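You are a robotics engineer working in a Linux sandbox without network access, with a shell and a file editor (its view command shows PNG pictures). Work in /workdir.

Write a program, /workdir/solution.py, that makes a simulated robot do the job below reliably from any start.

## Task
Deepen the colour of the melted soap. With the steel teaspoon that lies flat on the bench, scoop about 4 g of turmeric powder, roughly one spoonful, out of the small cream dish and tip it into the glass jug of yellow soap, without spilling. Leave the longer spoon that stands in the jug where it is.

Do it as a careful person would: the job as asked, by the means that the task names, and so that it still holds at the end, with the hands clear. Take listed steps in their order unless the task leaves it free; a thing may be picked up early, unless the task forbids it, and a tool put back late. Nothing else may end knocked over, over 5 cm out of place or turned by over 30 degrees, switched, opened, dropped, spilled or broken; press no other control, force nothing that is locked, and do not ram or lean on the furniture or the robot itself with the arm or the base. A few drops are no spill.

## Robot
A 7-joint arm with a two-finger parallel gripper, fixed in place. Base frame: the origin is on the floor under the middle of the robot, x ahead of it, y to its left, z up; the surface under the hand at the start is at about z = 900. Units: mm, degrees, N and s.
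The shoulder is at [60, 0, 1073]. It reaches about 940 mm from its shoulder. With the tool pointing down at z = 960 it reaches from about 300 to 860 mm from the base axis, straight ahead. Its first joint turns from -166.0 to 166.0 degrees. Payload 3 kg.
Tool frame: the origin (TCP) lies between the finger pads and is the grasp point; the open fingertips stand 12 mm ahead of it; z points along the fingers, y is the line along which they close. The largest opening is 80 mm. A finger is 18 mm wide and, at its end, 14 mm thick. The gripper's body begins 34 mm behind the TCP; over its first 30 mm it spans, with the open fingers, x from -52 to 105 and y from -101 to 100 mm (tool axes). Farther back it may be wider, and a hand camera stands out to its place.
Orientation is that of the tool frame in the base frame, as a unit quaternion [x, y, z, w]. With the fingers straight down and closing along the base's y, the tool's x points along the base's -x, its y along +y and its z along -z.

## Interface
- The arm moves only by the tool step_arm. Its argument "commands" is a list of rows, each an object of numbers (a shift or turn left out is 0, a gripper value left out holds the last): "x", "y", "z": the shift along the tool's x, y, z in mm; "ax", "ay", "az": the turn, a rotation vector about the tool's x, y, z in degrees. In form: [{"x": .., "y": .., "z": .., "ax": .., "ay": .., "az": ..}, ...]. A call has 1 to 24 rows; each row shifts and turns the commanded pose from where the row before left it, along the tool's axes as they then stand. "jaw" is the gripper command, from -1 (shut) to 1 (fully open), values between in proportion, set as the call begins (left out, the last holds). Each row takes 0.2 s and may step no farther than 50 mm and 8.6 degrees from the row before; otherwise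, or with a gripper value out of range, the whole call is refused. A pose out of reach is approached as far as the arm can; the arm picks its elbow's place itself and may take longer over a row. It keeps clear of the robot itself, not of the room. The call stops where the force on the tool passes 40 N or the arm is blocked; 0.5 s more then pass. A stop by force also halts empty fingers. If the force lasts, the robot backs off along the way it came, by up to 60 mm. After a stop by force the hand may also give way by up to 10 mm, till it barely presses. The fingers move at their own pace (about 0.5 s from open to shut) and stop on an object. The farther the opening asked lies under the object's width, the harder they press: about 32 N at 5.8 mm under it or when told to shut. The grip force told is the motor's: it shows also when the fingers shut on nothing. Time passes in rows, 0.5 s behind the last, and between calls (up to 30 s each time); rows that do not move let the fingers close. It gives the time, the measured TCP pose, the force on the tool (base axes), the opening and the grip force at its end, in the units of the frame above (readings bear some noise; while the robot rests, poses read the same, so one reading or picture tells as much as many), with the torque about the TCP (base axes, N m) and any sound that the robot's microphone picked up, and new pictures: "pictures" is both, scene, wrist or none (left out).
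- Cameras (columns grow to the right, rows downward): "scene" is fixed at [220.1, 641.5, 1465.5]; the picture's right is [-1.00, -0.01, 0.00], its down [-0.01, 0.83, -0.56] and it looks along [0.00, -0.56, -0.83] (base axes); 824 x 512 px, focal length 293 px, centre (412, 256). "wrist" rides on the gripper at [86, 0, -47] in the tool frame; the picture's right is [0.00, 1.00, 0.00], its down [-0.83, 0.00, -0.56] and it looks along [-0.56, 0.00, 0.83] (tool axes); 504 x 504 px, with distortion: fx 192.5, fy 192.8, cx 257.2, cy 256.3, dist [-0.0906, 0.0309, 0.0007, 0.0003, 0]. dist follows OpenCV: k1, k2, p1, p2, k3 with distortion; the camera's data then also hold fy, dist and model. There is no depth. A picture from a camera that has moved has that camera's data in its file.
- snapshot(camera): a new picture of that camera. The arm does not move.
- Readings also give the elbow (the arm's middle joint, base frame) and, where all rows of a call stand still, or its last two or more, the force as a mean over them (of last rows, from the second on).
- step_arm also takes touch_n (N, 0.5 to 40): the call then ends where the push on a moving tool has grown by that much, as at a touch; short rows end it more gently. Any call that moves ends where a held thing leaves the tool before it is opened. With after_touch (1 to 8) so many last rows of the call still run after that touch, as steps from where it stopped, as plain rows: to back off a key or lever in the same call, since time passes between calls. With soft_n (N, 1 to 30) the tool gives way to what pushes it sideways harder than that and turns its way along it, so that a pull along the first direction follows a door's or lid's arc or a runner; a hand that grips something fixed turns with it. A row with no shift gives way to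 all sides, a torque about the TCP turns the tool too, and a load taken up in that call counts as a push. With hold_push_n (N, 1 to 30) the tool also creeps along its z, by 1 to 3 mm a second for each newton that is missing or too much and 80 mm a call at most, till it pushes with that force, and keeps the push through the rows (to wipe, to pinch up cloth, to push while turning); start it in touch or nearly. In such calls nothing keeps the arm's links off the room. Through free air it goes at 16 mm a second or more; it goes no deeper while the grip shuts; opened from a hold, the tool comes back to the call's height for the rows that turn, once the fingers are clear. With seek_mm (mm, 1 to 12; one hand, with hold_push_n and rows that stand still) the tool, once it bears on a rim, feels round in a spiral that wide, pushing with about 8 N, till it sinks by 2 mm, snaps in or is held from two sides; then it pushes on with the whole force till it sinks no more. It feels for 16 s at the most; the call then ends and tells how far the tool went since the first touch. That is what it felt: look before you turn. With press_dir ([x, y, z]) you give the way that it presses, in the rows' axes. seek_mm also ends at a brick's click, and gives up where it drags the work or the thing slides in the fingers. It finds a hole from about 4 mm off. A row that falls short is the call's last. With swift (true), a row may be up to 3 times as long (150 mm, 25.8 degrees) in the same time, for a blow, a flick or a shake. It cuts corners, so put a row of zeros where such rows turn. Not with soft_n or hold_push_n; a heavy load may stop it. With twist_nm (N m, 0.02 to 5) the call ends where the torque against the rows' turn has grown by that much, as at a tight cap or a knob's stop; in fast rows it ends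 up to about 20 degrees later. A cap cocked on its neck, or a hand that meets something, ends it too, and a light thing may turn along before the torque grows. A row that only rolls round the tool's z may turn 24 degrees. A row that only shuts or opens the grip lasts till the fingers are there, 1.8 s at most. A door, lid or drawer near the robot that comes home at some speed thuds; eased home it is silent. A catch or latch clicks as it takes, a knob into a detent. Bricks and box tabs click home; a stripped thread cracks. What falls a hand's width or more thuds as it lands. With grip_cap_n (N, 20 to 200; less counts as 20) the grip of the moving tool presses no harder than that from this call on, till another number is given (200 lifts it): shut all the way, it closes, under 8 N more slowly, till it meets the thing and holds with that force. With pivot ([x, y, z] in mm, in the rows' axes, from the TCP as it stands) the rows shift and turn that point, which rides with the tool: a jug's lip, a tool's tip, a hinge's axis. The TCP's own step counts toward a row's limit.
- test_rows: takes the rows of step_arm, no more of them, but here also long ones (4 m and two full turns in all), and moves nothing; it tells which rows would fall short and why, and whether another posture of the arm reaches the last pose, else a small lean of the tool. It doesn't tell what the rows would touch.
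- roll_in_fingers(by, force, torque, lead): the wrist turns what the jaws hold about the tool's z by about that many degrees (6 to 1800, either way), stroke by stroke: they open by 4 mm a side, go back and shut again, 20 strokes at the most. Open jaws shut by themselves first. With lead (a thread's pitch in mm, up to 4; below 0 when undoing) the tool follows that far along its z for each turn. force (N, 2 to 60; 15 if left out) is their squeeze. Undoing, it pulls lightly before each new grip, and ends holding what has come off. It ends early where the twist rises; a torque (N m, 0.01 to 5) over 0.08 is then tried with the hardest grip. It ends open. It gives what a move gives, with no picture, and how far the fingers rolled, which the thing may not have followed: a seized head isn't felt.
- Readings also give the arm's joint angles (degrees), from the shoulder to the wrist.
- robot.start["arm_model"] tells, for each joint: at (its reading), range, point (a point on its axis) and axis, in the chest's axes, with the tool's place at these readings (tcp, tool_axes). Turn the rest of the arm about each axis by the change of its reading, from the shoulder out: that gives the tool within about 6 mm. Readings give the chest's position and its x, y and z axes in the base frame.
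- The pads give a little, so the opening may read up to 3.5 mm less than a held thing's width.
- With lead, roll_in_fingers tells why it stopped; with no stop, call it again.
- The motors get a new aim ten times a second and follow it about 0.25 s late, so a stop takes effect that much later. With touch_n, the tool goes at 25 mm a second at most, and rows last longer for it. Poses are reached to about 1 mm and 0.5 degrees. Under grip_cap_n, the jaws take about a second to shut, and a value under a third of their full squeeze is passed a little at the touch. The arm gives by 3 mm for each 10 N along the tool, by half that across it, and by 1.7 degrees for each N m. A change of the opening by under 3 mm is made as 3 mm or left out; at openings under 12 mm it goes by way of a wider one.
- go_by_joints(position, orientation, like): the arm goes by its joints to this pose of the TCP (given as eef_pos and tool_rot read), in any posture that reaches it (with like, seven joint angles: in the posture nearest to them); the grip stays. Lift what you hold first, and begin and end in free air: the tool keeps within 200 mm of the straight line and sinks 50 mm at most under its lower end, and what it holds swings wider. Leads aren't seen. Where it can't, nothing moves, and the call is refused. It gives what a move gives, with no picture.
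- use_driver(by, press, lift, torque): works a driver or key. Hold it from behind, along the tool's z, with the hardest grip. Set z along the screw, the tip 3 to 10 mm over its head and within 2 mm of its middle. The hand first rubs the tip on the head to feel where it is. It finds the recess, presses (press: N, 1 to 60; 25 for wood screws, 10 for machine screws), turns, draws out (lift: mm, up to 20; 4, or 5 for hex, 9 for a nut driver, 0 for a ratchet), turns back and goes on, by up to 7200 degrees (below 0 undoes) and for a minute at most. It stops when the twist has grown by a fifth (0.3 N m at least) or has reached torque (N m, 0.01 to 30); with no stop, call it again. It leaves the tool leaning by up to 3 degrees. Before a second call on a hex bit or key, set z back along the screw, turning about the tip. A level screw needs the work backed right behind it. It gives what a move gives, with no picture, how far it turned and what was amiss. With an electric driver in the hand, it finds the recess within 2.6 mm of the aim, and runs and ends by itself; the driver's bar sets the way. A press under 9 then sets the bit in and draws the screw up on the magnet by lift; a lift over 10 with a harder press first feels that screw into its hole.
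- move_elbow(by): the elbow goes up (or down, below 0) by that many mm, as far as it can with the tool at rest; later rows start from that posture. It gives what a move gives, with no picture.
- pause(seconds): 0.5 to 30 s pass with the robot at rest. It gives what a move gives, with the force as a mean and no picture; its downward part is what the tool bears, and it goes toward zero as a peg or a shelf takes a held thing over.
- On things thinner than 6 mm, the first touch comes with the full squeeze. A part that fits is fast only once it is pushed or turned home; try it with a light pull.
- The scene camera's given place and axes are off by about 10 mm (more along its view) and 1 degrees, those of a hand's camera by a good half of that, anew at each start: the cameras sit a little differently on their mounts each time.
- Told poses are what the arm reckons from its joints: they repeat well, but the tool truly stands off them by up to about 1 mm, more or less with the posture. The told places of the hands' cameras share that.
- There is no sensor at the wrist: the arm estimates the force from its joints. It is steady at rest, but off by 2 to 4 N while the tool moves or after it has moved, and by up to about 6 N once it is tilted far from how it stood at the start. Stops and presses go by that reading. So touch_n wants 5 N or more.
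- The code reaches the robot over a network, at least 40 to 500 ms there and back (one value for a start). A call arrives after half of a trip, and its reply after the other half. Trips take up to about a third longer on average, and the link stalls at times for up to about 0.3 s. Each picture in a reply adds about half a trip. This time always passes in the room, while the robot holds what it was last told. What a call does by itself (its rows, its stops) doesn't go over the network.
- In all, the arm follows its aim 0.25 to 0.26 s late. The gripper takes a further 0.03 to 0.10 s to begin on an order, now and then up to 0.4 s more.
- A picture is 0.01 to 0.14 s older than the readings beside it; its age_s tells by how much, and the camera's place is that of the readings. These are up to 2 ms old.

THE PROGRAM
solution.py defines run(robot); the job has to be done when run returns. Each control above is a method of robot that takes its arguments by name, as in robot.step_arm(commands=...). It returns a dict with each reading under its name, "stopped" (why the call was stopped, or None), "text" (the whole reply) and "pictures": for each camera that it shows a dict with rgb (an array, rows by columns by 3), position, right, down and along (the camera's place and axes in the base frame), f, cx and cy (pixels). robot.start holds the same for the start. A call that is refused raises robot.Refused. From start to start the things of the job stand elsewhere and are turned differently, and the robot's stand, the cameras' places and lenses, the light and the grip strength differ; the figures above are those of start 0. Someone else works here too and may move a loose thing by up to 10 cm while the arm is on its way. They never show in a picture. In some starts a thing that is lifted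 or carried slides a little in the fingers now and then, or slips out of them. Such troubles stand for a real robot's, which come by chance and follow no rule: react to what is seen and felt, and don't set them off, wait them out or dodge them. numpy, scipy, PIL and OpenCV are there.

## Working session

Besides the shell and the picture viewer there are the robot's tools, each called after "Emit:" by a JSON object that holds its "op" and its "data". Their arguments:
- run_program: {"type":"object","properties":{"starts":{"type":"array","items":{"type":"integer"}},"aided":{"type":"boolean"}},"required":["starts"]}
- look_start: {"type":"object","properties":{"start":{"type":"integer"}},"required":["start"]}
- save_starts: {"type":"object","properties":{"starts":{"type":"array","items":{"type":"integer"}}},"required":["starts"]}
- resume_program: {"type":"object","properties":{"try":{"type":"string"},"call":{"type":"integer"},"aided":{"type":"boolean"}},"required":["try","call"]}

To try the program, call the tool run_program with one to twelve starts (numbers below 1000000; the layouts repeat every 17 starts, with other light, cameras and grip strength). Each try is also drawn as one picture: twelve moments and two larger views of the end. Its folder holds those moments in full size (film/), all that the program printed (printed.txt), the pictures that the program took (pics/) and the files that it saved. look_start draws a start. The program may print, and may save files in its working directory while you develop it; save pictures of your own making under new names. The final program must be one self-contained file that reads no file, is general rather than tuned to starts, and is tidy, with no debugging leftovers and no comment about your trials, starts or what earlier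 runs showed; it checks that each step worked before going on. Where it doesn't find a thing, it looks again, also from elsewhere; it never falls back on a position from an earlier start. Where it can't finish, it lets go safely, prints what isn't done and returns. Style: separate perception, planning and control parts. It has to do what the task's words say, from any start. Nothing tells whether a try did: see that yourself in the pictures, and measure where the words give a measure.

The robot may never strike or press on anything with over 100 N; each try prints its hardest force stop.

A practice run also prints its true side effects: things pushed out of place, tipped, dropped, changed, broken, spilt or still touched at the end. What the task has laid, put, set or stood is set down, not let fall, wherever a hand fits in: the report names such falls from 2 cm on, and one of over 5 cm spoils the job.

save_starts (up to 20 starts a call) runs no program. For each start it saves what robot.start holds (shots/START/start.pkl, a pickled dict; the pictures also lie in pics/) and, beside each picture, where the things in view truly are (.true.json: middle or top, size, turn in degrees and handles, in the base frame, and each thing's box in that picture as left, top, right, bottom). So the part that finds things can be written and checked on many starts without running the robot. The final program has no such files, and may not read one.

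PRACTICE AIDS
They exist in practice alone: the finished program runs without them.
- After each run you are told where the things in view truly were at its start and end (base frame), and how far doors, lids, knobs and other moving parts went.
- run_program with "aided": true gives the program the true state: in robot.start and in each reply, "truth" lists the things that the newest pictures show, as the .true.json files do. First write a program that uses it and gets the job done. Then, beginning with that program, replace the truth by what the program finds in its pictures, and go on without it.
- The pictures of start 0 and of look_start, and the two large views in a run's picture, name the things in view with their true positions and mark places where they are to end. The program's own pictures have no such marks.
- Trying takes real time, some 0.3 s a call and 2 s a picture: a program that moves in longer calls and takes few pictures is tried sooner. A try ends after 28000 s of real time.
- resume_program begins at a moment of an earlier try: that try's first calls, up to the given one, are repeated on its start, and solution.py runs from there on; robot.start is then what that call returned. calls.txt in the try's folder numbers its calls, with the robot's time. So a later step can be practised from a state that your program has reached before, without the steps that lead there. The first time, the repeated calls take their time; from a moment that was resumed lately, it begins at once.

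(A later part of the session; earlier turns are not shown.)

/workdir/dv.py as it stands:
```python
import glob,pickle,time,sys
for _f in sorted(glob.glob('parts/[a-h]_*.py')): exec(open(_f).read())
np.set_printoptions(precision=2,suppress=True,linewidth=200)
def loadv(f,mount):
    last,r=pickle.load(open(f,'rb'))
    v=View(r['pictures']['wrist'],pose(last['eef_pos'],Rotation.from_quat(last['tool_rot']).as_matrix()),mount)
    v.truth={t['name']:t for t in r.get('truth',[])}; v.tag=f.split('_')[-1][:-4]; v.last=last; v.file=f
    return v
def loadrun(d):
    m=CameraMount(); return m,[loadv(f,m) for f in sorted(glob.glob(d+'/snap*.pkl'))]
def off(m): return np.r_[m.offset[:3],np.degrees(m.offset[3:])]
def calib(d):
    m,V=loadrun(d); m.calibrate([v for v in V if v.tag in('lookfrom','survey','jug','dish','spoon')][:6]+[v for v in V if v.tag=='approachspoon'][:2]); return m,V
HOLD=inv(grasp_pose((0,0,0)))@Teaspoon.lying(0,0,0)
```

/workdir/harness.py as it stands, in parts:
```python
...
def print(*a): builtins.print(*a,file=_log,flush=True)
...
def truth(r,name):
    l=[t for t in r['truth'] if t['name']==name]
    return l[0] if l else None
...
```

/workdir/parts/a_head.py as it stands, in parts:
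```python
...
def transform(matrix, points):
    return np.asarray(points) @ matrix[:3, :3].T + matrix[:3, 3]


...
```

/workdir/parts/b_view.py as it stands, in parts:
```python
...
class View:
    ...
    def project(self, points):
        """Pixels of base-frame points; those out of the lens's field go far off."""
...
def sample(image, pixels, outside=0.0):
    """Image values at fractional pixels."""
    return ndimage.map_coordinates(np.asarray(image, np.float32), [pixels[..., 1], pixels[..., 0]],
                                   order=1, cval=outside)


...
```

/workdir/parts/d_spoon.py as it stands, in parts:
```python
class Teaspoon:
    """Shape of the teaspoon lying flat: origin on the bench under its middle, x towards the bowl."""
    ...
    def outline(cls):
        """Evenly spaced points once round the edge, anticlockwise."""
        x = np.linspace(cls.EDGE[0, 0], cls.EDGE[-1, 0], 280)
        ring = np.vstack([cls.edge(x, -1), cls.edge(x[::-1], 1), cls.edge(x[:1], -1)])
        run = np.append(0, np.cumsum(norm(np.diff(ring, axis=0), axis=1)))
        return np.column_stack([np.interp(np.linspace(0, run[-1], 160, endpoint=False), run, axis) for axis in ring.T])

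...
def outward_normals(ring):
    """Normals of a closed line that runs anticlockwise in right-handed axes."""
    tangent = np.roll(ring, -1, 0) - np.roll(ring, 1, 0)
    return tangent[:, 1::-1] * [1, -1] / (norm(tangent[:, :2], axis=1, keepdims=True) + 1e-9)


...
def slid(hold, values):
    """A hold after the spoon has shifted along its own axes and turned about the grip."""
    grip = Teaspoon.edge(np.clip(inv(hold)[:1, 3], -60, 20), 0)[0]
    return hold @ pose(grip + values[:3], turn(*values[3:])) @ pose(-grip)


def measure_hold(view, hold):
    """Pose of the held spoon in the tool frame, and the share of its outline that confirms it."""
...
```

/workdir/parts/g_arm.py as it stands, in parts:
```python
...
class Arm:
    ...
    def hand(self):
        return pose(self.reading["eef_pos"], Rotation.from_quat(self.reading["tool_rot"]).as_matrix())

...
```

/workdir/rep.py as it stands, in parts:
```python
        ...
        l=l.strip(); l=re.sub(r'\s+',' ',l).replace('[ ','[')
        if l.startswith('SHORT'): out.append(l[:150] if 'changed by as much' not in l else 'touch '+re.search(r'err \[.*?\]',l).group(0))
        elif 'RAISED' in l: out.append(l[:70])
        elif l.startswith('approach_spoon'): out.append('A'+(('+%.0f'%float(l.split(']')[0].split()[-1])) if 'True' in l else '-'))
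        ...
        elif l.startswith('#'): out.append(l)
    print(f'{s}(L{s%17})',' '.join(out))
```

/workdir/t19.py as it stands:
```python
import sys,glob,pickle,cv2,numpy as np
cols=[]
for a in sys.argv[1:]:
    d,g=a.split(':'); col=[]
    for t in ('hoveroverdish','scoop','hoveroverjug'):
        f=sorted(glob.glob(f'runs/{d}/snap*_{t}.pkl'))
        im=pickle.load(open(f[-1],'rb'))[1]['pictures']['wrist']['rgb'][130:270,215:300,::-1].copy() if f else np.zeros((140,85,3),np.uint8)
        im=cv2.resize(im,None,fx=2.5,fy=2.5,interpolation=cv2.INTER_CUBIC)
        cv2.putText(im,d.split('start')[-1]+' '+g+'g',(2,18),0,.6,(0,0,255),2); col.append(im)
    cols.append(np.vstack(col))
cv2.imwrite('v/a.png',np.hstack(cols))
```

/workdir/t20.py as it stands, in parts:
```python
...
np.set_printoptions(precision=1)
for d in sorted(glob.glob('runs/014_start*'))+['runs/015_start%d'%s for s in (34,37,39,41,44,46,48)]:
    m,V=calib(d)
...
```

Emit:
{"op": "run_program", "data": {"starts": [43,47,49,146,153,159,129,139,121,123,100,45], "aided": true}}

```text
start 43: the program ran to its end; ended at 96 s after 51 calls; force stops 0; side effects: spilled 4 ml or g; teaspoon is still touched; something was spilt; picture: runs/023_start43/film.png
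truly, at the start (base frame, mm): teaspoon middle [57.0, 576.0, 907.0], turned -132.0 degrees; small dish middle [406.0, 329.0, 916.0], turned -85.0 degrees; glass measuring jug middle [558.0, 461.0, 954.0], turned 152.0 degrees; kitchen scale tare button middle [208.0, 675.0, 919.0], slid to -0.0 (shut 0.0, open 2.0); stirring spoon middle [567.0, 496.0, 965.0], turned -147.0 degrees
truly, at the end (base frame, mm): teaspoon middle [484.0, 493.0, 1044.0], turned -50.0 degrees; small dish middle [406.0, 329.0, 916.0], turned -85.0 degrees; glass measuring jug middle [558.0, 461.0, 954.0], turned 152.0 degrees; stirring spoon middle [567.0, 496.0, 965.0], turned -147.0 degrees; lemongrass oil bottle middle [645.0, 521.0, 939.0], turned -35.0 degrees; black bottle cap middle [710.0, 502.0, 908.0], turned -45.0 degrees; wooden spatula middle [675.0, 647.0, 906.0], turned -43.0 degrees; melting jug middle [516.0, 842.0, 972.0], turned -15.0 degrees; kitchen scale middle [230.0, 774.0, 909.0], turned -45.0 degrees; soap mould middle [693.0, 234.0, 914.0], turned -45.0 degrees; soap mould middle [764.0, 304.0, 914.0], turned -45.0 degrees; cube of soap base middle [342.0, 920.0, 916.0], turned -39.0 degrees
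truly, parts that move: kitchen scale tare button slides from 0 (shut) to 2 (open) mm: -0 at the start, -0 to -0 on the way, -0 at the end; spray button slides from 0 (shut) to 6 (open) mm: -0 at the start, -0 to -0 on the way, -0 at the end; microwave time dial turns from 0 (shut) to 330 (open) degrees: 0 at the start, 0 to 0 on the way, 0 at the end; microwave start button slides from 0 (shut) to 2 (open) mm: -0 at the start, -0 to -0 on the way, -0 at the end; microwave stop button slides from 0 (shut) to 2 (open) mm: -0 at the start, -0 to -0 on the way, -0 at the end

start 47: the program ran to its end; ended at 103 s after 76 calls; force stops 0; side effects: spilled 4 ml or g; teaspoon is still touched; something was spilt; picture: runs/023_start47/film.png
truly, at the start (base frame, mm): teaspoon middle [62.0, 508.0, 907.0], turned 117.0 degrees; small dish middle [484.0, 592.0, 916.0], turned 62.0 degrees; glass measuring jug middle [593.0, 426.0, 954.0], turned 151.0 degrees
truly, at the end (base frame, mm): teaspoon middle [522.0, 465.0, 1043.0], turned -54.0 degrees; small dish middle [484.0, 592.0, 916.0], turned 62.0 degrees; glass measuring jug middle [593.0, 426.0, 954.0], turned 151.0 degrees; stirring spoon middle [602.0, 460.0, 965.0], turned -147.0 degrees; lemongrass oil bottle middle [680.0, 485.0, 939.0], turned -35.0 degrees; black bottle cap middle [746.0, 466.0, 908.0], turned -45.0 degrees; wooden spatula middle [711.0, 612.0, 906.0], turned -43.0 degrees; kitchen scale tare button middle [243.0, 639.0, 919.0], slid to -0.0 (shut 0.0, open 2.0); black bottle cap middle [753.0, 711.0, 974.0], turned -55.0 degrees; melting jug middle [552.0, 806.0, 972.0], turned -15.0 degrees; lavender oil bottle middle [753.0, 711.0, 939.0], turned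 -55.0 degrees; black bottle cap middle [803.0, 678.0, 974.0], turned -47.0 degrees; black bottle cap middle [835.0, 629.0, 974.0], turned -39.0 degrees; spray button middle [877.0, 417.0, 1035.0], slid to -0.0 (shut 0.0, open 6.0); lid middle [700.0, 792.0, 992.0], turned -35.0 degrees; tea tree oil bottle middle [803.0, 678.0, 939.0], turned -47.0 degrees
truly, parts that move: spray button slides from 0 (shut) to 6 (open) mm: -0 at the start, -0 to -0 on the way, -0 at the end; kitchen scale tare button slides from 0 (shut) to 2 (open) mm: -0 at the start, -0 to -0 on the way, -0 at the end; microwave start button slides from 0 (shut) to 2 (open) mm: -0 at the start, -0 to -0 on the way, -0 at the end; microwave time dial turns from 0 (shut) to 330 (open) degrees: 0 at the start, 0 to 0 on the way, 0 at the end

start 49: the program ran to its end; ended at 48 s after 34 calls; force stops 0; side effects: spilled 4 ml or g; teaspoon is still touched; something was spilt; picture: runs/023_start49/film.png
truly, at the start (base frame, mm): teaspoon middle [275.0, 482.0, 907.0], turned 34.0 degrees; small dish middle [384.0, 315.0, 916.0], turned -23.0 degrees; glass measuring jug middle [523.0, 426.0, 954.0], turned 151.0 degrees; stirring spoon middle [531.0, 460.0, 965.0], turned -147.0 degrees
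truly, at the end (base frame, mm): teaspoon middle [453.0, 458.0, 1046.0], turned -51.0 degrees; small dish middle [384.0, 315.0, 916.0], turned -23.0 degrees; glass measuring jug middle [523.0, 426.0, 954.0], turned 151.0 degrees; stirring spoon middle [531.0, 460.0, 965.0], turned -147.0 degrees; lemongrass oil bottle middle [609.0, 485.0, 939.0], turned -35.0 degrees; black bottle cap middle [675.0, 466.0, 908.0], turned -45.0 degrees; wooden spatula middle [640.0, 612.0, 906.0], turned -43.0 degrees; kitchen scale tare button middle [173.0, 639.0, 919.0], slid to -0.0 (shut 0.0, open 2.0); melting jug middle [481.0, 806.0, 972.0], turned -15.0 degrees; black bottle cap middle [682.0, 711.0, 974.0], turned -55.0 degrees; lavender oil bottle middle [682.0, 711.0, 939.0], turned -55.0 degrees; black bottle cap middle [732.0, 678.0, 974.0], turned -47.0 degrees; lid middle [629.0, 792.0, 992.0], turned -35.0 degrees; spray button middle [806.0, 417.0, 1035.0], slid to -0.0 (shut 0.0, open 6.0); tea tree oil bottle middle [732.0, 678.0, 939.0], turned -47.0 degrees; soap mould middle [658.0, 198.0, 914.0], turned -45.0 degrees
truly, parts that move: spray button slides from 0 (shut) to 6 (open) mm: -0 at the start, -0 to -0 on the way, -0 at the end; kitchen scale tare button slides from 0 (shut) to 2 (open) mm: -0 at the start, -0 to -0 on the way, -0 at the end; microwave time dial turns from 0 (shut) to 330 (open) degrees: 0 at the start, 0 to 0 on the way, 0 at the end; microwave start button slides from 0 (shut) to 2 (open) mm: -0 at the start, -0 to -0 on the way, -0 at the end

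start 146: the program ran to its end; ended at 50 s after 34 calls; force stops 0; side effects: spilled 4 ml or g; teaspoon is still touched; something was spilt; picture: runs/023_start146/film.png
truly, at the start (base frame, mm): teaspoon middle [-10.0, 581.0, 907.0], turned -40.0 degrees; small dish middle [234.0, 535.0, 916.0], turned -156.0 degrees; glass measuring jug middle [487.0, 461.0, 954.0], turned 151.0 degrees; stirring spoon middle [496.0, 495.0, 965.0], turned -147.0 degrees; soap mould middle [622.0, 233.0, 914.0], turned -45.0 degrees
truly, at the end (base frame, mm): teaspoon middle [415.0, 490.0, 1046.0], turned -46.0 degrees; small dish middle [234.0, 535.0, 916.0], turned -156.0 degrees; glass measuring jug middle [487.0, 461.0, 954.0], turned 151.0 degrees; stirring spoon middle [496.0, 495.0, 965.0], turned -147.0 degrees; lemongrass oil bottle middle [574.0, 521.0, 939.0], turned -35.0 degrees; black bottle cap middle [640.0, 502.0, 908.0], turned -45.0 degrees; wooden spatula middle [605.0, 647.0, 906.0], turned -43.0 degrees; melting jug middle [445.0, 841.0, 972.0], turned -15.0 degrees; lavender oil bottle middle [647.0, 746.0, 939.0], turned -55.0 degrees; black bottle cap middle [729.0, 664.0, 974.0], turned -39.0 degrees; spray button middle [771.0, 453.0, 1035.0], slid to -0.0 (shut 0.0, open 6.0); soap mould middle [622.0, 233.0, 914.0], turned -45.0 degrees; soap mould middle [693.0, 304.0, 914.0], turned -45.0 degrees; kitchen scale middle [159.0, 774.0, 909.0], turned -45.0 degrees; sweet orange oil bottle middle [729.0, 664.0, 939.0], turned -39.0 degrees; alcohol spray bottle middle [771.0, 453.0, 961.0], turned -45.0 degrees
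truly, parts that move: spray button slides from 0 (shut) to 6 (open) mm: -0 at the start, -0 to -0 on the way, -0 at the end; kitchen scale tare button slides from 0 (shut) to 2 (open) mm: -0 at the start, -0 to -0 on the way, -0 at the end; microwave time dial turns from 0 (shut) to 330 (open) degrees: 0 at the start, 0 to 0 on the way, 0 at the end; microwave start button slides from 0 (shut) to 2 (open) mm: -0 at the start, -0 to -0 on the way, -0 at the end; microwave stop button slides from 0 (shut) to 2 (open) mm: -0 at the start, -0 to -0 on the way, -0 at the end

start 153: the program ran to its end; ended at 131 s after 79 calls; force stops 0; side effects: spilled 5 ml or g; teaspoon is still touched; something was spilt; picture: runs/023_start153/film.png
truly, at the start (base frame, mm): teaspoon middle [92.0, 574.0, 907.0], turned -75.0 degrees; small dish middle [373.0, 630.0, 916.0], turned 153.0 degrees; glass measuring jug middle [558.0, 390.0, 954.0], turned 151.0 degrees; kitchen scale tare button middle [208.0, 604.0, 919.0], slid to -0.0 (shut 0.0, open 2.0); kitchen scale middle [230.0, 704.0, 909.0], turned -45.0 degrees; stirring spoon middle [567.0, 425.0, 965.0], turned -147.0 degrees
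truly, at the end (base frame, mm): teaspoon middle [492.0, 428.0, 1044.0], turned -55.0 degrees; small dish middle [373.0, 630.0, 916.0], turned 153.0 degrees; glass measuring jug middle [558.0, 390.0, 954.0], turned 151.0 degrees; stirring spoon middle [567.0, 425.0, 965.0], turned -147.0 degrees; lemongrass oil bottle middle [645.0, 450.0, 939.0], turned -35.0 degrees; black bottle cap middle [710.0, 431.0, 908.0], turned -45.0 degrees; wooden spatula middle [675.0, 576.0, 906.0], turned -43.0 degrees; melting jug middle [516.0, 771.0, 972.0], turned -15.0 degrees; kitchen scale tare button middle [208.0, 604.0, 919.0], slid to -0.0 (shut 0.0, open 2.0); lavender oil bottle middle [718.0, 675.0, 939.0], turned -55.0 degrees; tea tree oil bottle middle [767.0, 643.0, 939.0], turned -47.0 degrees; honey jar middle [665.0, 757.0, 948.0], turned -35.0 degrees; kitchen scale middle [230.0, 704.0, 909.0], turned -45.0 degrees; alcohol spray bottle middle [841.0, 382.0, 961.0], turned -45.0 degrees; soap mould middle [693.0, 163.0, 914.0], turned -45.0 degrees; soap mould middle [764.0, 233.0, 914.0], turned -45.0 degrees
truly, parts that move: kitchen scale tare button slides from 0 (shut) to 2 (open) mm: -0 at the start, -0 to -0 on the way, -0 at the end; spray button slides from 0 (shut) to 6 (open) mm: -0 at the start, -0 to -0 on the way, -0 at the end; microwave time dial turns from 0 (shut) to 330 (open) degrees: 0 at the start, 0 to 0 on the way, 0 at the end; microwave start button slides from 0 (shut) to 2 (open) mm: -0 at the start, -0 to -0 on the way, -0 at the end; microwave stop button slides from 0 (shut) to 2 (open) mm: -0 at the start, -0 to -0 on the way, -0 at the end

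start 159: the program ran to its end; ended at 78 s after 41 calls; force stops 0; side effects: spilled 4 ml or g; teaspoon is still touched; something was spilt; picture: runs/023_start159/film.png
truly, at the start (base frame, mm): teaspoon middle [8.0, 571.0, 907.0], turned 110.0 degrees; small dish middle [305.0, 337.0, 916.0], turned -38.0 degrees; glass measuring jug middle [558.0, 461.0, 954.0], turned 152.0 degrees; kitchen scale tare button middle [208.0, 675.0, 919.0], slid to -0.0 (shut 0.0, open 2.0); stirring spoon middle [567.0, 496.0, 965.0], turned -147.0 degrees; kitchen scale middle [230.0, 774.0, 909.0], turned -45.0 degrees
truly, at the end (base frame, mm): teaspoon middle [486.0, 493.0, 1045.0], turned -50.0 degrees; small dish middle [305.0, 337.0, 916.0], turned -38.0 degrees; glass measuring jug middle [558.0, 461.0, 954.0], turned 152.0 degrees; stirring spoon middle [567.0, 496.0, 965.0], turned -147.0 degrees; lemongrass oil bottle middle [645.0, 521.0, 939.0], turned -35.0 degrees; black bottle cap middle [710.0, 502.0, 908.0], turned -45.0 degrees; wooden spatula middle [675.0, 647.0, 906.0], turned -43.0 degrees; kitchen scale tare button middle [208.0, 675.0, 919.0], slid to -0.0 (shut 0.0, open 2.0); melting jug middle [516.0, 842.0, 972.0], turned -15.0 degrees; lavender oil bottle middle [717.0, 746.0, 939.0], turned -55.0 degrees; soap mould middle [693.0, 234.0, 914.0], turned -45.0 degrees; kitchen scale middle [230.0, 774.0, 909.0], turned -45.0 degrees; soap mould middle [764.0, 304.0, 914.0], turned -45.0 degrees; honey jar middle [664.0, 828.0, 948.0], turned -35.0 degrees; alcohol spray bottle middle [841.0, 453.0, 961.0], turned -45.0 degrees
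truly, parts that move: kitchen scale tare button slides from 0 (shut) to 2 (open) mm: -0 at the start, -0 to -0 on the way, -0 at the end; spray button slides from 0 (shut) to 6 (open) mm: -0 at the start, -0 to -0 on the way, -0 at the end; microwave time dial turns from 0 (shut) to 330 (open) degrees: 0 at the start, 0 to 0 on the way, 0 at the end

start 129: the program ran to its end; ended at 52 s after 34 calls; force stops 0; side effects: spilled 5 ml or g; teaspoon is still touched; something was spilt; picture: runs/023_start129/film.png
truly, at the start (base frame, mm): teaspoon middle [-10.0, 581.0, 907.0], turned -40.0 degrees; small dish middle [234.0, 535.0, 916.0], turned -156.0 degrees; glass measuring jug middle [487.0, 461.0, 954.0], turned 151.0 degrees; stirring spoon middle [496.0, 495.0, 965.0], turned -147.0 degrees; lemongrass oil bottle middle [574.0, 521.0, 939.0], turned -35.0 degrees; soap mould middle [622.0, 233.0, 914.0], turned -45.0 degrees; black bottle cap middle [640.0, 502.0, 908.0], turned -45.0 degrees; soap mould middle [693.0, 304.0, 914.0], turned -45.0 degrees; spray button middle [771.0, 453.0, 1035.0], slid to -0.0 (shut 0.0, open 6.0)
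truly, at the end (base frame, mm): teaspoon middle [420.0, 496.0, 1045.0], turned -56.0 degrees; small dish middle [234.0, 535.0, 916.0], turned -156.0 degrees; glass measuring jug middle [487.0, 461.0, 954.0], turned 151.0 degrees; stirring spoon middle [496.0, 495.0, 965.0], turned -147.0 degrees; lemongrass oil bottle middle [574.0, 521.0, 939.0], turned -35.0 degrees; black bottle cap middle [640.0, 502.0, 908.0], turned -45.0 degrees; wooden spatula middle [605.0, 647.0, 906.0], turned -43.0 degrees; kitchen scale tare button middle [137.0, 675.0, 919.0], slid to -0.0 (shut 0.0, open 2.0); melting jug middle [445.0, 841.0, 972.0], turned -15.0 degrees; black bottle cap middle [647.0, 746.0, 974.0], turned -55.0 degrees; lavender oil bottle middle [647.0, 746.0, 939.0], turned -55.0 degrees; black bottle cap middle [696.0, 713.0, 974.0], turned -47.0 degrees; black bottle cap middle [729.0, 664.0, 974.0], turned -39.0 degrees; lid middle [594.0, 827.0, 992.0], turned -35.0 degrees; tea tree oil bottle middle [696.0, 713.0, 939.0], turned -47.0 degrees; spray button middle [771.0, 453.0, 1035.0], slid to -0.0 (shut 0.0, open 6.0)
truly, parts that move: spray button slides from 0 (shut) to 6 (open) mm: -0 at the start, -0 to -0 on the way, -0 at the end; kitchen scale tare button slides from 0 (shut) to 2 (open) mm: -0 at the start, -0 to -0 on the way, -0 at the end; microwave time dial turns from 0 (shut) to 330 (open) degrees: 0 at the start, 0 to 0 on the way, 0 at the end; microwave start button slides from 0 (shut) to 2 (open) mm: -0 at the start, -0 to -0 on the way, -0 at the end; microwave stop button slides from 0 (shut) to 2 (open) mm: -0 at the start, -0 to -0 on the way, -0 at the end

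start 139: the program ran to its end; ended at 58 s after 34 calls; force stops 0; side effects: teaspoon is still touched; something was spilt; picture: runs/023_start139/film.png
truly, at the start (base frame, mm): teaspoon middle [111.0, 477.0, 907.0], turned -65.0 degrees; small dish middle [196.0, 313.0, 916.0], turned 77.0 degrees; glass measuring jug middle [487.0, 461.0, 954.0], turned 152.0 degrees; kitchen scale tare button middle [137.0, 675.0, 919.0], slid to -0.0 (shut 0.0, open 2.0); stirring spoon middle [496.0, 496.0, 965.0], turned -147.0 degrees; kitchen scale middle [159.0, 774.0, 909.0], turned -45.0 degrees
truly, at the end (base frame, mm): teaspoon middle [409.0, 494.0, 1043.0], turned -46.0 degrees; small dish middle [196.0, 313.0, 916.0], turned 77.0 degrees; glass measuring jug middle [487.0, 461.0, 954.0], turned 152.0 degrees; stirring spoon middle [496.0, 496.0, 965.0], turned -147.0 degrees; lemongrass oil bottle middle [574.0, 521.0, 939.0], turned -35.0 degrees; black bottle cap middle [640.0, 502.0, 908.0], turned -45.0 degrees; wooden spatula middle [604.0, 647.0, 906.0], turned -43.0 degrees; kitchen scale tare button middle [137.0, 675.0, 919.0], slid to -0.0 (shut 0.0, open 2.0); melting jug middle [445.0, 842.0, 972.0], turned -15.0 degrees; lavender oil bottle middle [647.0, 746.0, 939.0], turned -55.0 degrees; black bottle cap middle [729.0, 664.0, 974.0], turned -39.0 degrees; spray button middle [771.0, 453.0, 1035.0], slid to -0.0 (shut 0.0, open 6.0); soap mould middle [622.0, 234.0, 914.0], turned -45.0 degrees; soap mould middle [693.0, 304.0, 914.0], turned -45.0 degrees; sweet orange oil bottle middle [729.0, 664.0, 939.0], turned -39.0 degrees; kitchen scale middle [159.0, 774.0, 909.0], turned -45.0 degrees
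truly, parts that move: kitchen scale tare button slides from 0 (shut) to 2 (open) mm: -0 at the start, -0 to -0 on the way, -0 at the end; spray button slides from 0 (shut) to 6 (open) mm: -0 at the start, -0 to -0 on the way, -0 at the end; on key of the thermometer slides from 0 (shut) to 2 (open) mm: -0 at the start, -0 to -0 on the way, -0 at the end; microwave time dial turns from 0 (shut) to 330 (open) degrees: 0 at the start, 0 to 0 on the way, 0 at the end

start 121: the program ran to its end; ended at 109 s after 56 calls; force stops 0; side effects: spilled 5 ml or g; teaspoon is still touched; something was spilt; picture: runs/023_start121/film.png
truly, at the start (base frame, mm): teaspoon middle [76.0, 714.0, 907.0], turned 83.0 degrees; small dish middle [335.0, 670.0, 916.0], turned 138.0 degrees; glass measuring jug middle [593.0, 496.0, 954.0], turned 151.0 degrees
truly, at the end (base frame, mm): teaspoon middle [515.0, 535.0, 1041.0], turned -50.0 degrees; small dish middle [335.0, 670.0, 916.0], turned 138.0 degrees; glass measuring jug middle [593.0, 496.0, 954.0], turned 151.0 degrees; stirring spoon middle [602.0, 531.0, 965.0], turned -147.0 degrees; lemongrass oil bottle middle [680.0, 556.0, 939.0], turned -35.0 degrees; black bottle cap middle [746.0, 537.0, 908.0], turned -45.0 degrees; wooden spatula middle [711.0, 682.0, 906.0], turned -43.0 degrees; kitchen scale tare button middle [243.0, 710.0, 919.0], slid to -0.0 (shut 0.0, open 2.0); melting jug middle [552.0, 877.0, 972.0], turned -15.0 degrees; lavender oil bottle middle [753.0, 781.0, 939.0], turned -55.0 degrees; kitchen scale middle [265.0, 810.0, 909.0], turned -45.0 degrees; soap mould middle [728.0, 269.0, 914.0], turned -45.0 degrees; honey jar middle [700.0, 863.0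, 948.0], turned -35.0 degrees; soap mould middle [799.0, 339.0, 914.0], turned -45.0 degrees; alcohol spray bottle middle [877.0, 488.0, 961.0], turned -45.0 degrees; cube of soap base middle [401.0, 934.0, 916.0], turned -45.0 degrees
truly, parts that move: kitchen scale tare button slides from 0 (shut) to 2 (open) mm: -0 at the start, -0 to -0 on the way, -0 at the end; microwave time dial turns from 0 (shut) to 330 (open) degrees: 0 at the start, 0 to 0 on the way, 0 at the end; microwave start button slides from 0 (shut) to 2 (open) mm: -0 at the start, -0 to -0 on the way, -0 at the end; microwave stop button slides from 0 (shut) to 2 (open) mm: -0 at the start, -0 to -0 on the way, -0 at the end

start 123: the program ran to its end; ended at 134 s after 161 calls; force stops 0; side effects: spilled 5 ml or g; teaspoon is still touched; something was spilt; picture: runs/023_start123/film.png
truly, at the start (base frame, mm): teaspoon middle [179.0, 568.0, 907.0], turned 100.0 degrees; small dish middle [282.0, 467.0, 916.0], turned -149.0 degrees; glass measuring jug middle [558.0, 461.0, 954.0], turned 151.0 degrees; kitchen scale tare button middle [208.0, 675.0, 919.0], slid to -0.0 (shut 0.0, open 2.0); kitchen scale middle [230.0, 774.0, 909.0], turned -45.0 degrees
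truly, at the end (base frame, mm): teaspoon middle [487.0, 494.0, 1043.0], turned -51.0 degrees; small dish middle [282.0, 467.0, 916.0], turned -149.0 degrees; glass measuring jug middle [558.0, 461.0, 954.0], turned 151.0 degrees; stirring spoon middle [567.0, 495.0, 965.0], turned -147.0 degrees; lemongrass oil bottle middle [645.0, 521.0, 939.0], turned -35.0 degrees; black bottle cap middle [710.0, 502.0, 908.0], turned -45.0 degrees; wooden spatula middle [675.0, 647.0, 906.0], turned -43.0 degrees; kitchen scale tare button middle [208.0, 675.0, 919.0], slid to -0.0 (shut 0.0, open 2.0); melting jug middle [516.0, 841.0, 972.0], turned -15.0 degrees; kitchen scale middle [230.0, 774.0, 909.0], turned -45.0 degrees; honey jar middle [665.0, 827.0, 948.0], turned -35.0 degrees
truly, parts that move: kitchen scale tare button slides from 0 (shut) to 2 (open) mm: -0 at the start, -0 to -0 on the way, -0 at the end; spray button slides from 0 (shut) to 6 (open) mm: -0 at the start, -0 to -0 on the way, -0 at the end; microwave time dial turns from 0 (shut) to 330 (open) degrees: 0 at the start, 0 to 0 on the way, 0 at the end

start 100: the program ran to its end; ended at 53 s after 34 calls; force stops 0; side effects: spilled 4 ml or g; teaspoon is still touched; something was spilt; picture: runs/023_start100/film.png
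truly, at the start (base frame, mm): teaspoon middle [275.0, 482.0, 907.0], turned 34.0 degrees; small dish middle [384.0, 315.0, 916.0], turned -23.0 degrees; glass measuring jug middle [523.0, 426.0, 954.0], turned 152.0 degrees; kitchen scale tare button middle [172.0, 639.0, 919.0], slid to -0.0 (shut 0.0, open 2.0); kitchen scale middle [194.0, 739.0, 909.0], turned -45.0 degrees; microwave time dial middle [29.0, 908.0, 1046.0], turned to 0.0 degrees (shut 0.0, open 330.0)
truly, at the end (base frame, mm): teaspoon middle [452.0, 457.0, 1045.0], turned -51.0 degrees; small dish middle [384.0, 315.0, 916.0], turned -23.0 degrees; glass measuring jug middle [523.0, 426.0, 954.0], turned 152.0 degrees; stirring spoon middle [531.0, 460.0, 965.0], turned -147.0 degrees; lemongrass oil bottle middle [609.0, 486.0, 939.0], turned -35.0 degrees; black bottle cap middle [675.0, 466.0, 908.0], turned -45.0 degrees; wooden spatula middle [640.0, 612.0, 906.0], turned -43.0 degrees; kitchen scale tare button middle [172.0, 639.0, 919.0], slid to -0.0 (shut 0.0, open 2.0); melting jug middle [481.0, 806.0, 972.0], turned -15.0 degrees; lavender oil bottle middle [682.0, 711.0, 939.0], turned -55.0 degrees; soap mould middle [658.0, 198.0, 914.0], turned -45.0 degrees; kitchen scale middle [194.0, 739.0, 909.0], turned -45.0 degrees; soap mould middle [728.0, 269.0, 914.0], turned -45.0 degrees; honey jar middle [629.0, 792.0, 948.0], turned -35.0 degrees
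truly, parts that move: kitchen scale tare button slides from 0 (shut) to 2 (open) mm: -0 at the start, -0 to -0 on the way, -0 at the end; microwave time dial turns from 0 (shut) to 330 (open) degrees: 0 at the start, 0 to 0 on the way, 0 at the end; spray button slides from 0 (shut) to 6 (open) mm: -0 at the start, -0 to -0 on the way, -0 at the end; microwave start button slides from 0 (shut) to 2 (open) mm: -0 at the start, -0 to -0 on the way, -0 at the end

start 45: the program ran to its end; ended at 140 s after 78 calls; force stops 0; side effects: spilled 4 ml or g; teaspoon is still touched; something was spilt; picture: runs/023_start45/film.png
truly, at the start (base frame, mm): teaspoon middle [172.0, 556.0, 907.0], turned 177.0 degrees; small dish middle [175.0, 376.0, 916.0], turned 77.0 degrees; glass measuring jug middle [558.0, 461.0, 954.0], turned 152.0 degrees; kitchen scale tare button middle [208.0, 675.0, 919.0], slid to -0.0 (shut 0.0, open 2.0)
truly, at the end (base frame, mm): teaspoon middle [486.0, 493.0, 1045.0], turned -50.0 degrees; small dish middle [175.0, 376.0, 916.0], turned 77.0 degrees; glass measuring jug middle [558.0, 461.0, 954.0], turned 152.0 degrees; stirring spoon middle [567.0, 496.0, 965.0], turned -147.0 degrees; lemongrass oil bottle middle [645.0, 521.0, 939.0], turned -35.0 degrees; black bottle cap middle [710.0, 502.0, 908.0], turned -45.0 degrees; wooden spatula middle [675.0, 647.0, 906.0], turned -43.0 degrees; kitchen scale tare button middle [208.0, 675.0, 919.0], slid to -0.0 (shut 0.0, open 2.0); melting jug middle [516.0, 842.0, 972.0], turned -15.0 degrees; lavender oil bottle middle [717.0, 746.0, 939.0], turned -55.0 degrees; kitchen scale middle [230.0, 774.0, 909.0], turned -45.0 degrees; honey jar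 middle [664.0, 828.0, 948.0], turned -35.0 degrees; alcohol spray bottle middle [841.0, 453.0, 961.0], turned -45.0 degrees
truly, parts that move: kitchen scale tare button slides from 0 (shut) to 2 (open) mm: -0 at the start, -0 to -0 on the way, -0 at the end; spray button slides from 0 (shut) to 6 (open) mm: -0 at the start, -0 to -0 on the way, -0 at the end; microwave time dial turns from 0 (shut) to 330 (open) degrees: 0 at the start, 0 to 0 on the way, 0 at the end
```

```bash
cd /workdir && python - <<'EOF'
s=open('rep.py').read()
s=s.replace("out.append(l[:150] if 'changed by as much' not in l else","out.append('SLIP' if 'left the tool' in l else l[:150] if 'changed by as much' not in l else")
s=s.replace("elif 'RAISED' in l: out.append(l[:70])","elif 'RAISED' in l: out.append('' if 'Dropped' in l else l[:70])")
s=s.replace("' '.join(out))","re.sub(r'(x ){4,}',lambda m:'x*%d '%(len(m.group(0))//2),' '.join(o for o in out if o)))")
open('rep.py','w').write(s)
s=open('t19.py').read()
s=s.replace("('hoveroverdish','scoop','hoveroverjug')","('scoop','hoveroverjug')").replace("[130:270,215:300,::-1]","[100:270,200:315,::-1]").replace("(140,85,3)","(170,115,3)").replace("fx=2.5,fy=2.5","fx=1.2,fy=1.2")
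s=s.replace("f=sorted(glob.glob(f'runs/{d}/snap*_{t}.pkl'))","f=sorted(glob.glob(f'runs/{d}/snap*_{t}.pkl'))")
open('t19.py','w').write(s)
EOF
python rep.py 023; echo "023 43:4 47:4 49:4 146:4 153:5 159:4 129:5 139:0 121:5 123:5 100:4 45:4" >> weights.txt; echo "015 34:5 37:5 39:5 41:6 44:4 46:3 48:4" >> weights.txt; python t19.py $(for a in 139:x 43:4 47:4 49:4 146:4 159:4 100:4 45:4 153:5 129:5 121:5 123:5; do echo 023_start$a; done)
```

```text
43(L9) agr0.97 st42 A- A+16 level_ A+3 g6.5 tw315 [-3.2 0.2 -10.5] [0.3 6.4 4.8] q0.99 [-1.9 0.2 -13. ] [0.3 10. 3.5] q0.52 p0.98 tw265
45(L11) agr0.97 st42 search A- A+-16 level_ A+-3 g6.5 SLIP search spoon_! A+-13 level_ A+-1 g6.5 tw275 [-2.4 0.5 -10.6] [0.1 6.4 0.8] q0.84 [0.7 -1. -22.4] [-4.9 17.6 -8. ] q0.37 p0.90 tw265
47(L13) agr0.89 st42 x*4 A+-2 SHORT t28.5 n8 [72.1 488. 914.9] err [0.1 -0.8 25.1] o 24.4 F [-0.7, 0.3, -0.1] shoulder); short by 5.0 mm and 0.0 degrees) joints allow a turn about  x*16 A+-2 g6.1 SLIP search spoon_! A+-2 g6.1 tw285 [-7.3 -0.5 -7.1] [-0.4 4.3 0.7] q0.96 [-9. -0.3 -25.5] [0.2 40.3 3.1] q0.49 p0.99 tw265
49(L15) agr0.97 st45 A+-1 g6.5 tw305 [1. -0.6 -0.6] [-0.3 0.3 -2. ] q0.99 [1.3 -0.8 0.9] [-0.4 -0.5 -2.6] q0.49 p0.76 tw265
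100(L15) agr0.95 st45 A+-3 g6.5 tw305 [-0.4 -1.4 1. ] [-0.5 -0.7 -0.5] q0.98 [3.9 -0.1 -8.6] [-0.3 25.4 -24.9] q0.48 p0.92 tw265
121(L2) agr0.96 st42 search A- A+-15 touch err [-0.2 0.4 3.9] level_ A+-3 g6.4 tw85 [1.5 0.1 -0.4] [-0.1 0.2 -1.1] q0.89 [-2.5 -0. -8.1] [-1.4 4.2 -10.2] q0.54 p1.00 tw265
123(L4) agr0.95 st42 search A- x*32 A+-12 touch err [0.2 0.3 3.1] level_ A+-4 SHORT t59.3 n8 [110.1 484.9 914.9] err [-0.7 -1.3 11.3] o 24.1 F [-0.3, -1.2, 0.8] shoulder); short by 7.0 mm and 0.0 degrees) joints allow a turn abo x*32 A+-2 g6.6 [-6.8 -0. 33.3] [-1.2 -22.5 -1.8] q0.87 search spoon_ x*16 A+1 g6.6 tw275 [0.3 -0.8 -3.4] [0.4 2. 0.9] q0.94 [1.7 -0.7 -3.7] [0.3 2.2 0.7] q0.56 p0.95 tw265
129(L10) agr0.89 st42 A+-3 g6.5 tw285 [0. -0.4 1.1] [-0.2 -0.7 -2.1] q0.97 [1.7 -0.1 -1.6] [1.1 1.3 8.7] q0.54 p0.97 tw255
139(L3) agr0.97 st45 A+-2 g6.5 tw275 [-3. -1.8 -8.4] [0.1 5.1 0.4] q0.98 [-1.2 -1.7 -9.8] [-0.7 6.4 -3.3] q0.55 p0.65 tw265
146(L10) agr0.97 st42 A+-3 g6.4 tw285 [-1. -1.7 0.3] [-0.1 -0.3 -1.5] q0.97 [0.2 -1.8 -0.4] [1.3 0.3 9.8] q0.51 p0.83 tw265
153(L0) agr0.96 st42 A- A+16 touch err [0.2 0. 3.3] level_ A+-2 g6.6 SLIP search spoon_! A+-16 touch err [0.3 -0.1 3.5] level_ A+-2 g6.6 tw75 [1.7 -1.7 -4.5] [0.1 2.7 0. ] q0.96 [2.8 -1.6 -5.1] [0.2 3. 0. ] q0.67 p0.92 tw265
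159(L6) agr0.97 st42 search A- A+-3 g6.4 tw275 [-2.3 -0.9 -0.8] [-0.4 0.4 -1.8] q0.93 [-0.6 -1. -1.9] [-0.4 1.5 -1.1] q0.56 p0.99 tw265
```

View /workdir/v/a.png

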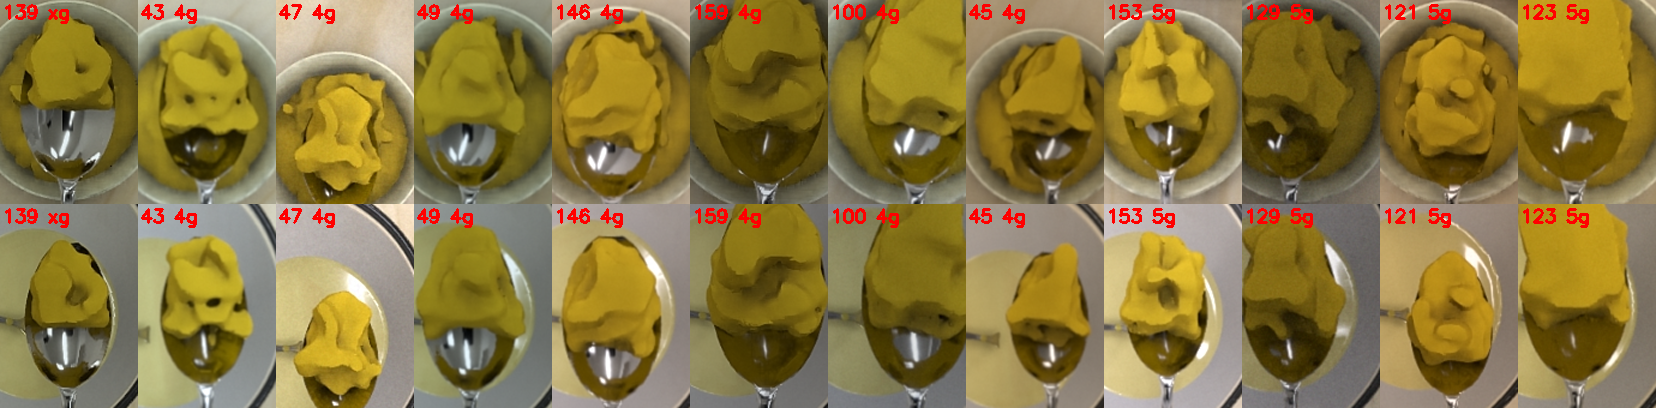

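```bash
cd /workdir && cat > t21.py <<'EOF'
exec(open('dv.py').read())
ims=[]
for s in (43,45,47,100,121,146,129,139):
    m,V=calib(f'runs/023_start{s}')
    v=[v for v in V if v.tag=='hoveroverdish'][-1]; h,q=measure_hold(v,HOLD); e=V[V.index(v)+1]; j=V[-1]
    col=[]
    for u in (e,j):
        im=cv2.resize(u.rgb.astype(np.uint8)[90:310,190:330,::-1],None,fx=1.5,fy=1.5,interpolation=cv2.INTER_CUBIC)
        for p in (u.project(transform(u.hand@h,Teaspoon.outline()))[::4]-(190,90)+.5)*1.5-.5: cv2.circle(im,tuple(p.round().astype(int)),1,(0,0,255),-1)
        cv2.putText(im,f"{s} tilt {u.truth['teaspoon']['tilt']}",(2,14),0,.5,(255,0,0),2); col.append(im)
    ims.append(np.vstack(col))
cv2.imwrite('v/a.png',np.hstack(ims))
EOF
python t21.py
```

```text
(no output)
```

View /workdir/v/a.png

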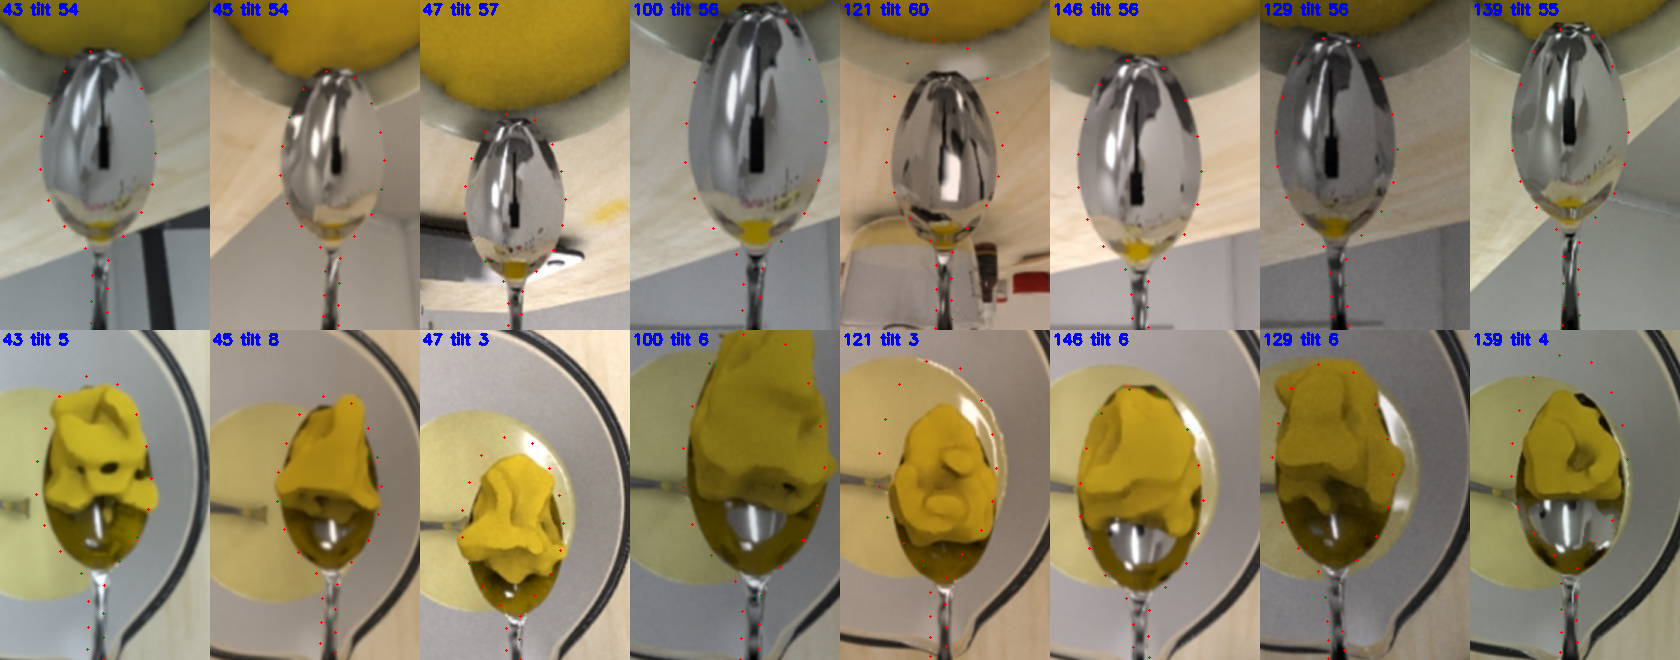

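```bash
cd /workdir && cat > t22.py <<'EOF'
exec(open('dv.py').read())
from multiprocessing import Pool
def track(view, hold):
    outline = Teaspoon.outline(); used = outline[:, 0] > 5
    logs = np.log(view.rgb + 20)
    sl=np.arange(-8, 4.1, 0.5); dp=np.arange(-2, 10.1, 0.5)
    holds = [slid(hold, np.array([a, 0, 0, 0, b, 0])) for a in sl for b in dp]
    pixels = view.project(np.array([transform(view.hand @ h, outline) for h in holds]))
    normals = np.array([outward_normals(p) for p in pixels])
    step = np.array([sample(c, pixels + 1.2*normals) - sample(c, pixels - 1.2*normals) for c in np.moveaxis(logs, -1, 0)])
    sc = np.minimum(norm(step, axis=0), 0.35)[:, used].mean(1).reshape(len(sl),len(dp))
    i,j=np.unravel_index(sc.argmax(),sc.shape)
    return holds[sc.argmax()],sl[i],dp[j],sc.max(),sc[16,4]
def one(d):
    m,V=calib(d)
    v=[v for v in V if v.tag=='hoveroverdish'][-1]; h,q=measure_hold(v,HOLD); out=d[5:]
    for u in V[V.index(v):]:
        if u.tag not in('hoveroverdish','scoop','hoveroverjug'): continue
        h2,a,b,s,s0=track(u,h); tilt=lambda h:np.degrees(np.arccos((u.hand@h)[2,2]))
        out+=' | %4.1f %4.1f %.2f/%.2f t%2.0f>%2.0f=%2d'%(a,b,s,s0,tilt(h),tilt(h2),u.truth['teaspoon']['tilt'])
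    return out
with Pool(2) as p:
    for r in p.map(one,sorted(glob.glob('runs/023_start*'))+['runs/015_start%d'%s for s in (34,37,39,41,44,46,48)]): print(r)
EOF
python t22.py
```

```text
023_start100 |  0.5  0.5 0.27/0.27 t 1> 1= 0 |  1.5  3.5 0.20/0.14 t55>59=56 |  1.5 -0.5 0.22/0.19 t 6> 6= 6 |  1.5  3.5 0.20/0.14 t 6> 3= 6
023_start121 |  0.5  1.0 0.30/0.28 t 1> 1= 2 | -4.0  5.5 0.31/0.16 t55>61=60 | -5.0  3.5 0.24/0.16 t 6> 3= 4 | -6.0  9.5 0.19/0.12 t 6> 4= 3
023_start123 |  0.5  0.5 0.29/0.28 t 2> 3= 5 |  1.5  0.0 0.30/0.20 t55>55=55 |  0.0 -0.5 0.20/0.20 t 6> 7= 7 |  1.5  5.5 0.24/0.14 t 6> 0= 3
023_start129 |  0.0 -0.5 0.29/0.29 t 2> 3= 0 |  1.5  0.5 0.30/0.24 t55>55=56 |  1.0  1.0 0.25/0.22 t 6> 5= 6 |  2.0  2.5 0.25/0.20 t 6> 4= 6
023_start139 |  0.5  0.5 0.30/0.29 t 5> 6= 6 |  1.5  0.0 0.30/0.23 t55>55=55 | -4.0 -1.5 0.27/0.18 t 6> 8= 9 | -6.5  3.5 0.31/0.14 t 6> 2= 4
023_start146 |  0.0  0.5 0.28/0.28 t 2> 2= 1 |  1.5  1.0 0.32/0.27 t55>56=56 |  1.0  1.5 0.25/0.21 t 6> 5= 6 |  1.0  0.5 0.31/0.26 t 6> 6= 6
023_start153 |  0.5  0.5 0.32/0.30 t 3> 3= 4 |  1.5  0.5 0.25/0.22 t55>56=55 |  0.5 -0.5 0.27/0.24 t 6> 6= 6 |  2.5 10.0 0.18/0.13 t 6> 4= 4
023_start159 |  0.5  0.5 0.28/0.27 t 2> 2= 0 |  2.0  0.5 0.31/0.20 t55>55=55 |  0.5 -0.5 0.25/0.24 t 6> 7= 7 |  0.0  0.5 0.24/0.23 t 6> 5= 6
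023_start43 |  0.5  1.0 0.28/0.27 t 8> 9= 9 |  1.5  1.0 0.25/0.21 t55>56=54 |  0.0 -0.5 0.27/0.26 t 6> 6= 7 |  1.0  2.0 0.20/0.17 t 6> 4= 5
023_start45 |  1.0  1.0 0.30/0.29 t 7> 8= 8 |  1.5  0.5 0.26/0.22 t55>56=54 | -1.0 -1.5 0.26/0.25 t 6> 7= 8 | -0.5  3.5 0.28/0.19 t 6> 3= 8
023_start47 |  0.5  0.0 0.28/0.28 t 5> 5= 6 | -0.5  2.5 0.32/0.28 t55>58=57 | -4.0  3.0 0.26/0.19 t 6> 3= 3 | -4.5  3.5 0.27/0.16 t 6> 2= 3
023_start49 |  0.0  0.0 0.29/0.29 t 2> 2= 0 |  0.5 -1.0 0.31/0.30 t55>54=55 |  0.5 -1.0 0.25/0.23 t 6> 7= 6 |  0.5 -1.5 0.26/0.24 t 6> 8= 7
015_start34 |  0.5  0.5 0.29/0.28 t10>10= 9 | -0.5 -1.5 0.27/0.26 t 4> 5= 5 | -3.0  0.0 0.30/0.22 t 4> 4= 6
015_start37 |  0.5  0.5 0.29/0.27 t 2> 2= 0 |  1.0  0.0 0.23/0.21 t 4> 4= 4 |  0.0  3.0 0.31/0.26 t 4> 1= 5
015_start39 |  0.5  0.5 0.30/0.29 t 3> 4= 5 | -0.5  3.0 0.27/0.21 t 4> 1= 5 | -2.0 10.0 0.26/0.12 t 4> 6= 7
015_start41 |  0.5  0.5 0.30/0.29 t 2> 2= 1 |  3.0  0.0 0.24/0.18 t 4> 4= 5 |  1.0  4.5 0.30/0.20 t 4> 1= 4
015_start44 |  0.5  0.5 0.28/0.28 t 1> 2= 3 | -3.5  0.0 0.23/0.22 t 4> 4= 4 | -2.0 -0.5 0.25/0.22 t 4> 4= 4
015_start46 |  0.5  0.5 0.30/0.29 t 2> 2= 0 |  1.0 -0.5 0.24/0.22 t 4> 5= 5 |  0.5  1.0 0.30/0.29 t 4> 3= 5
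015_start48 |  0.5  0.5 0.30/0.29 t 7> 7= 7 | -1.0  0.0 0.24/0.21 t 4> 4= 5 | -3.0  4.0 0.32/0.17 t 4> 0= 3
```

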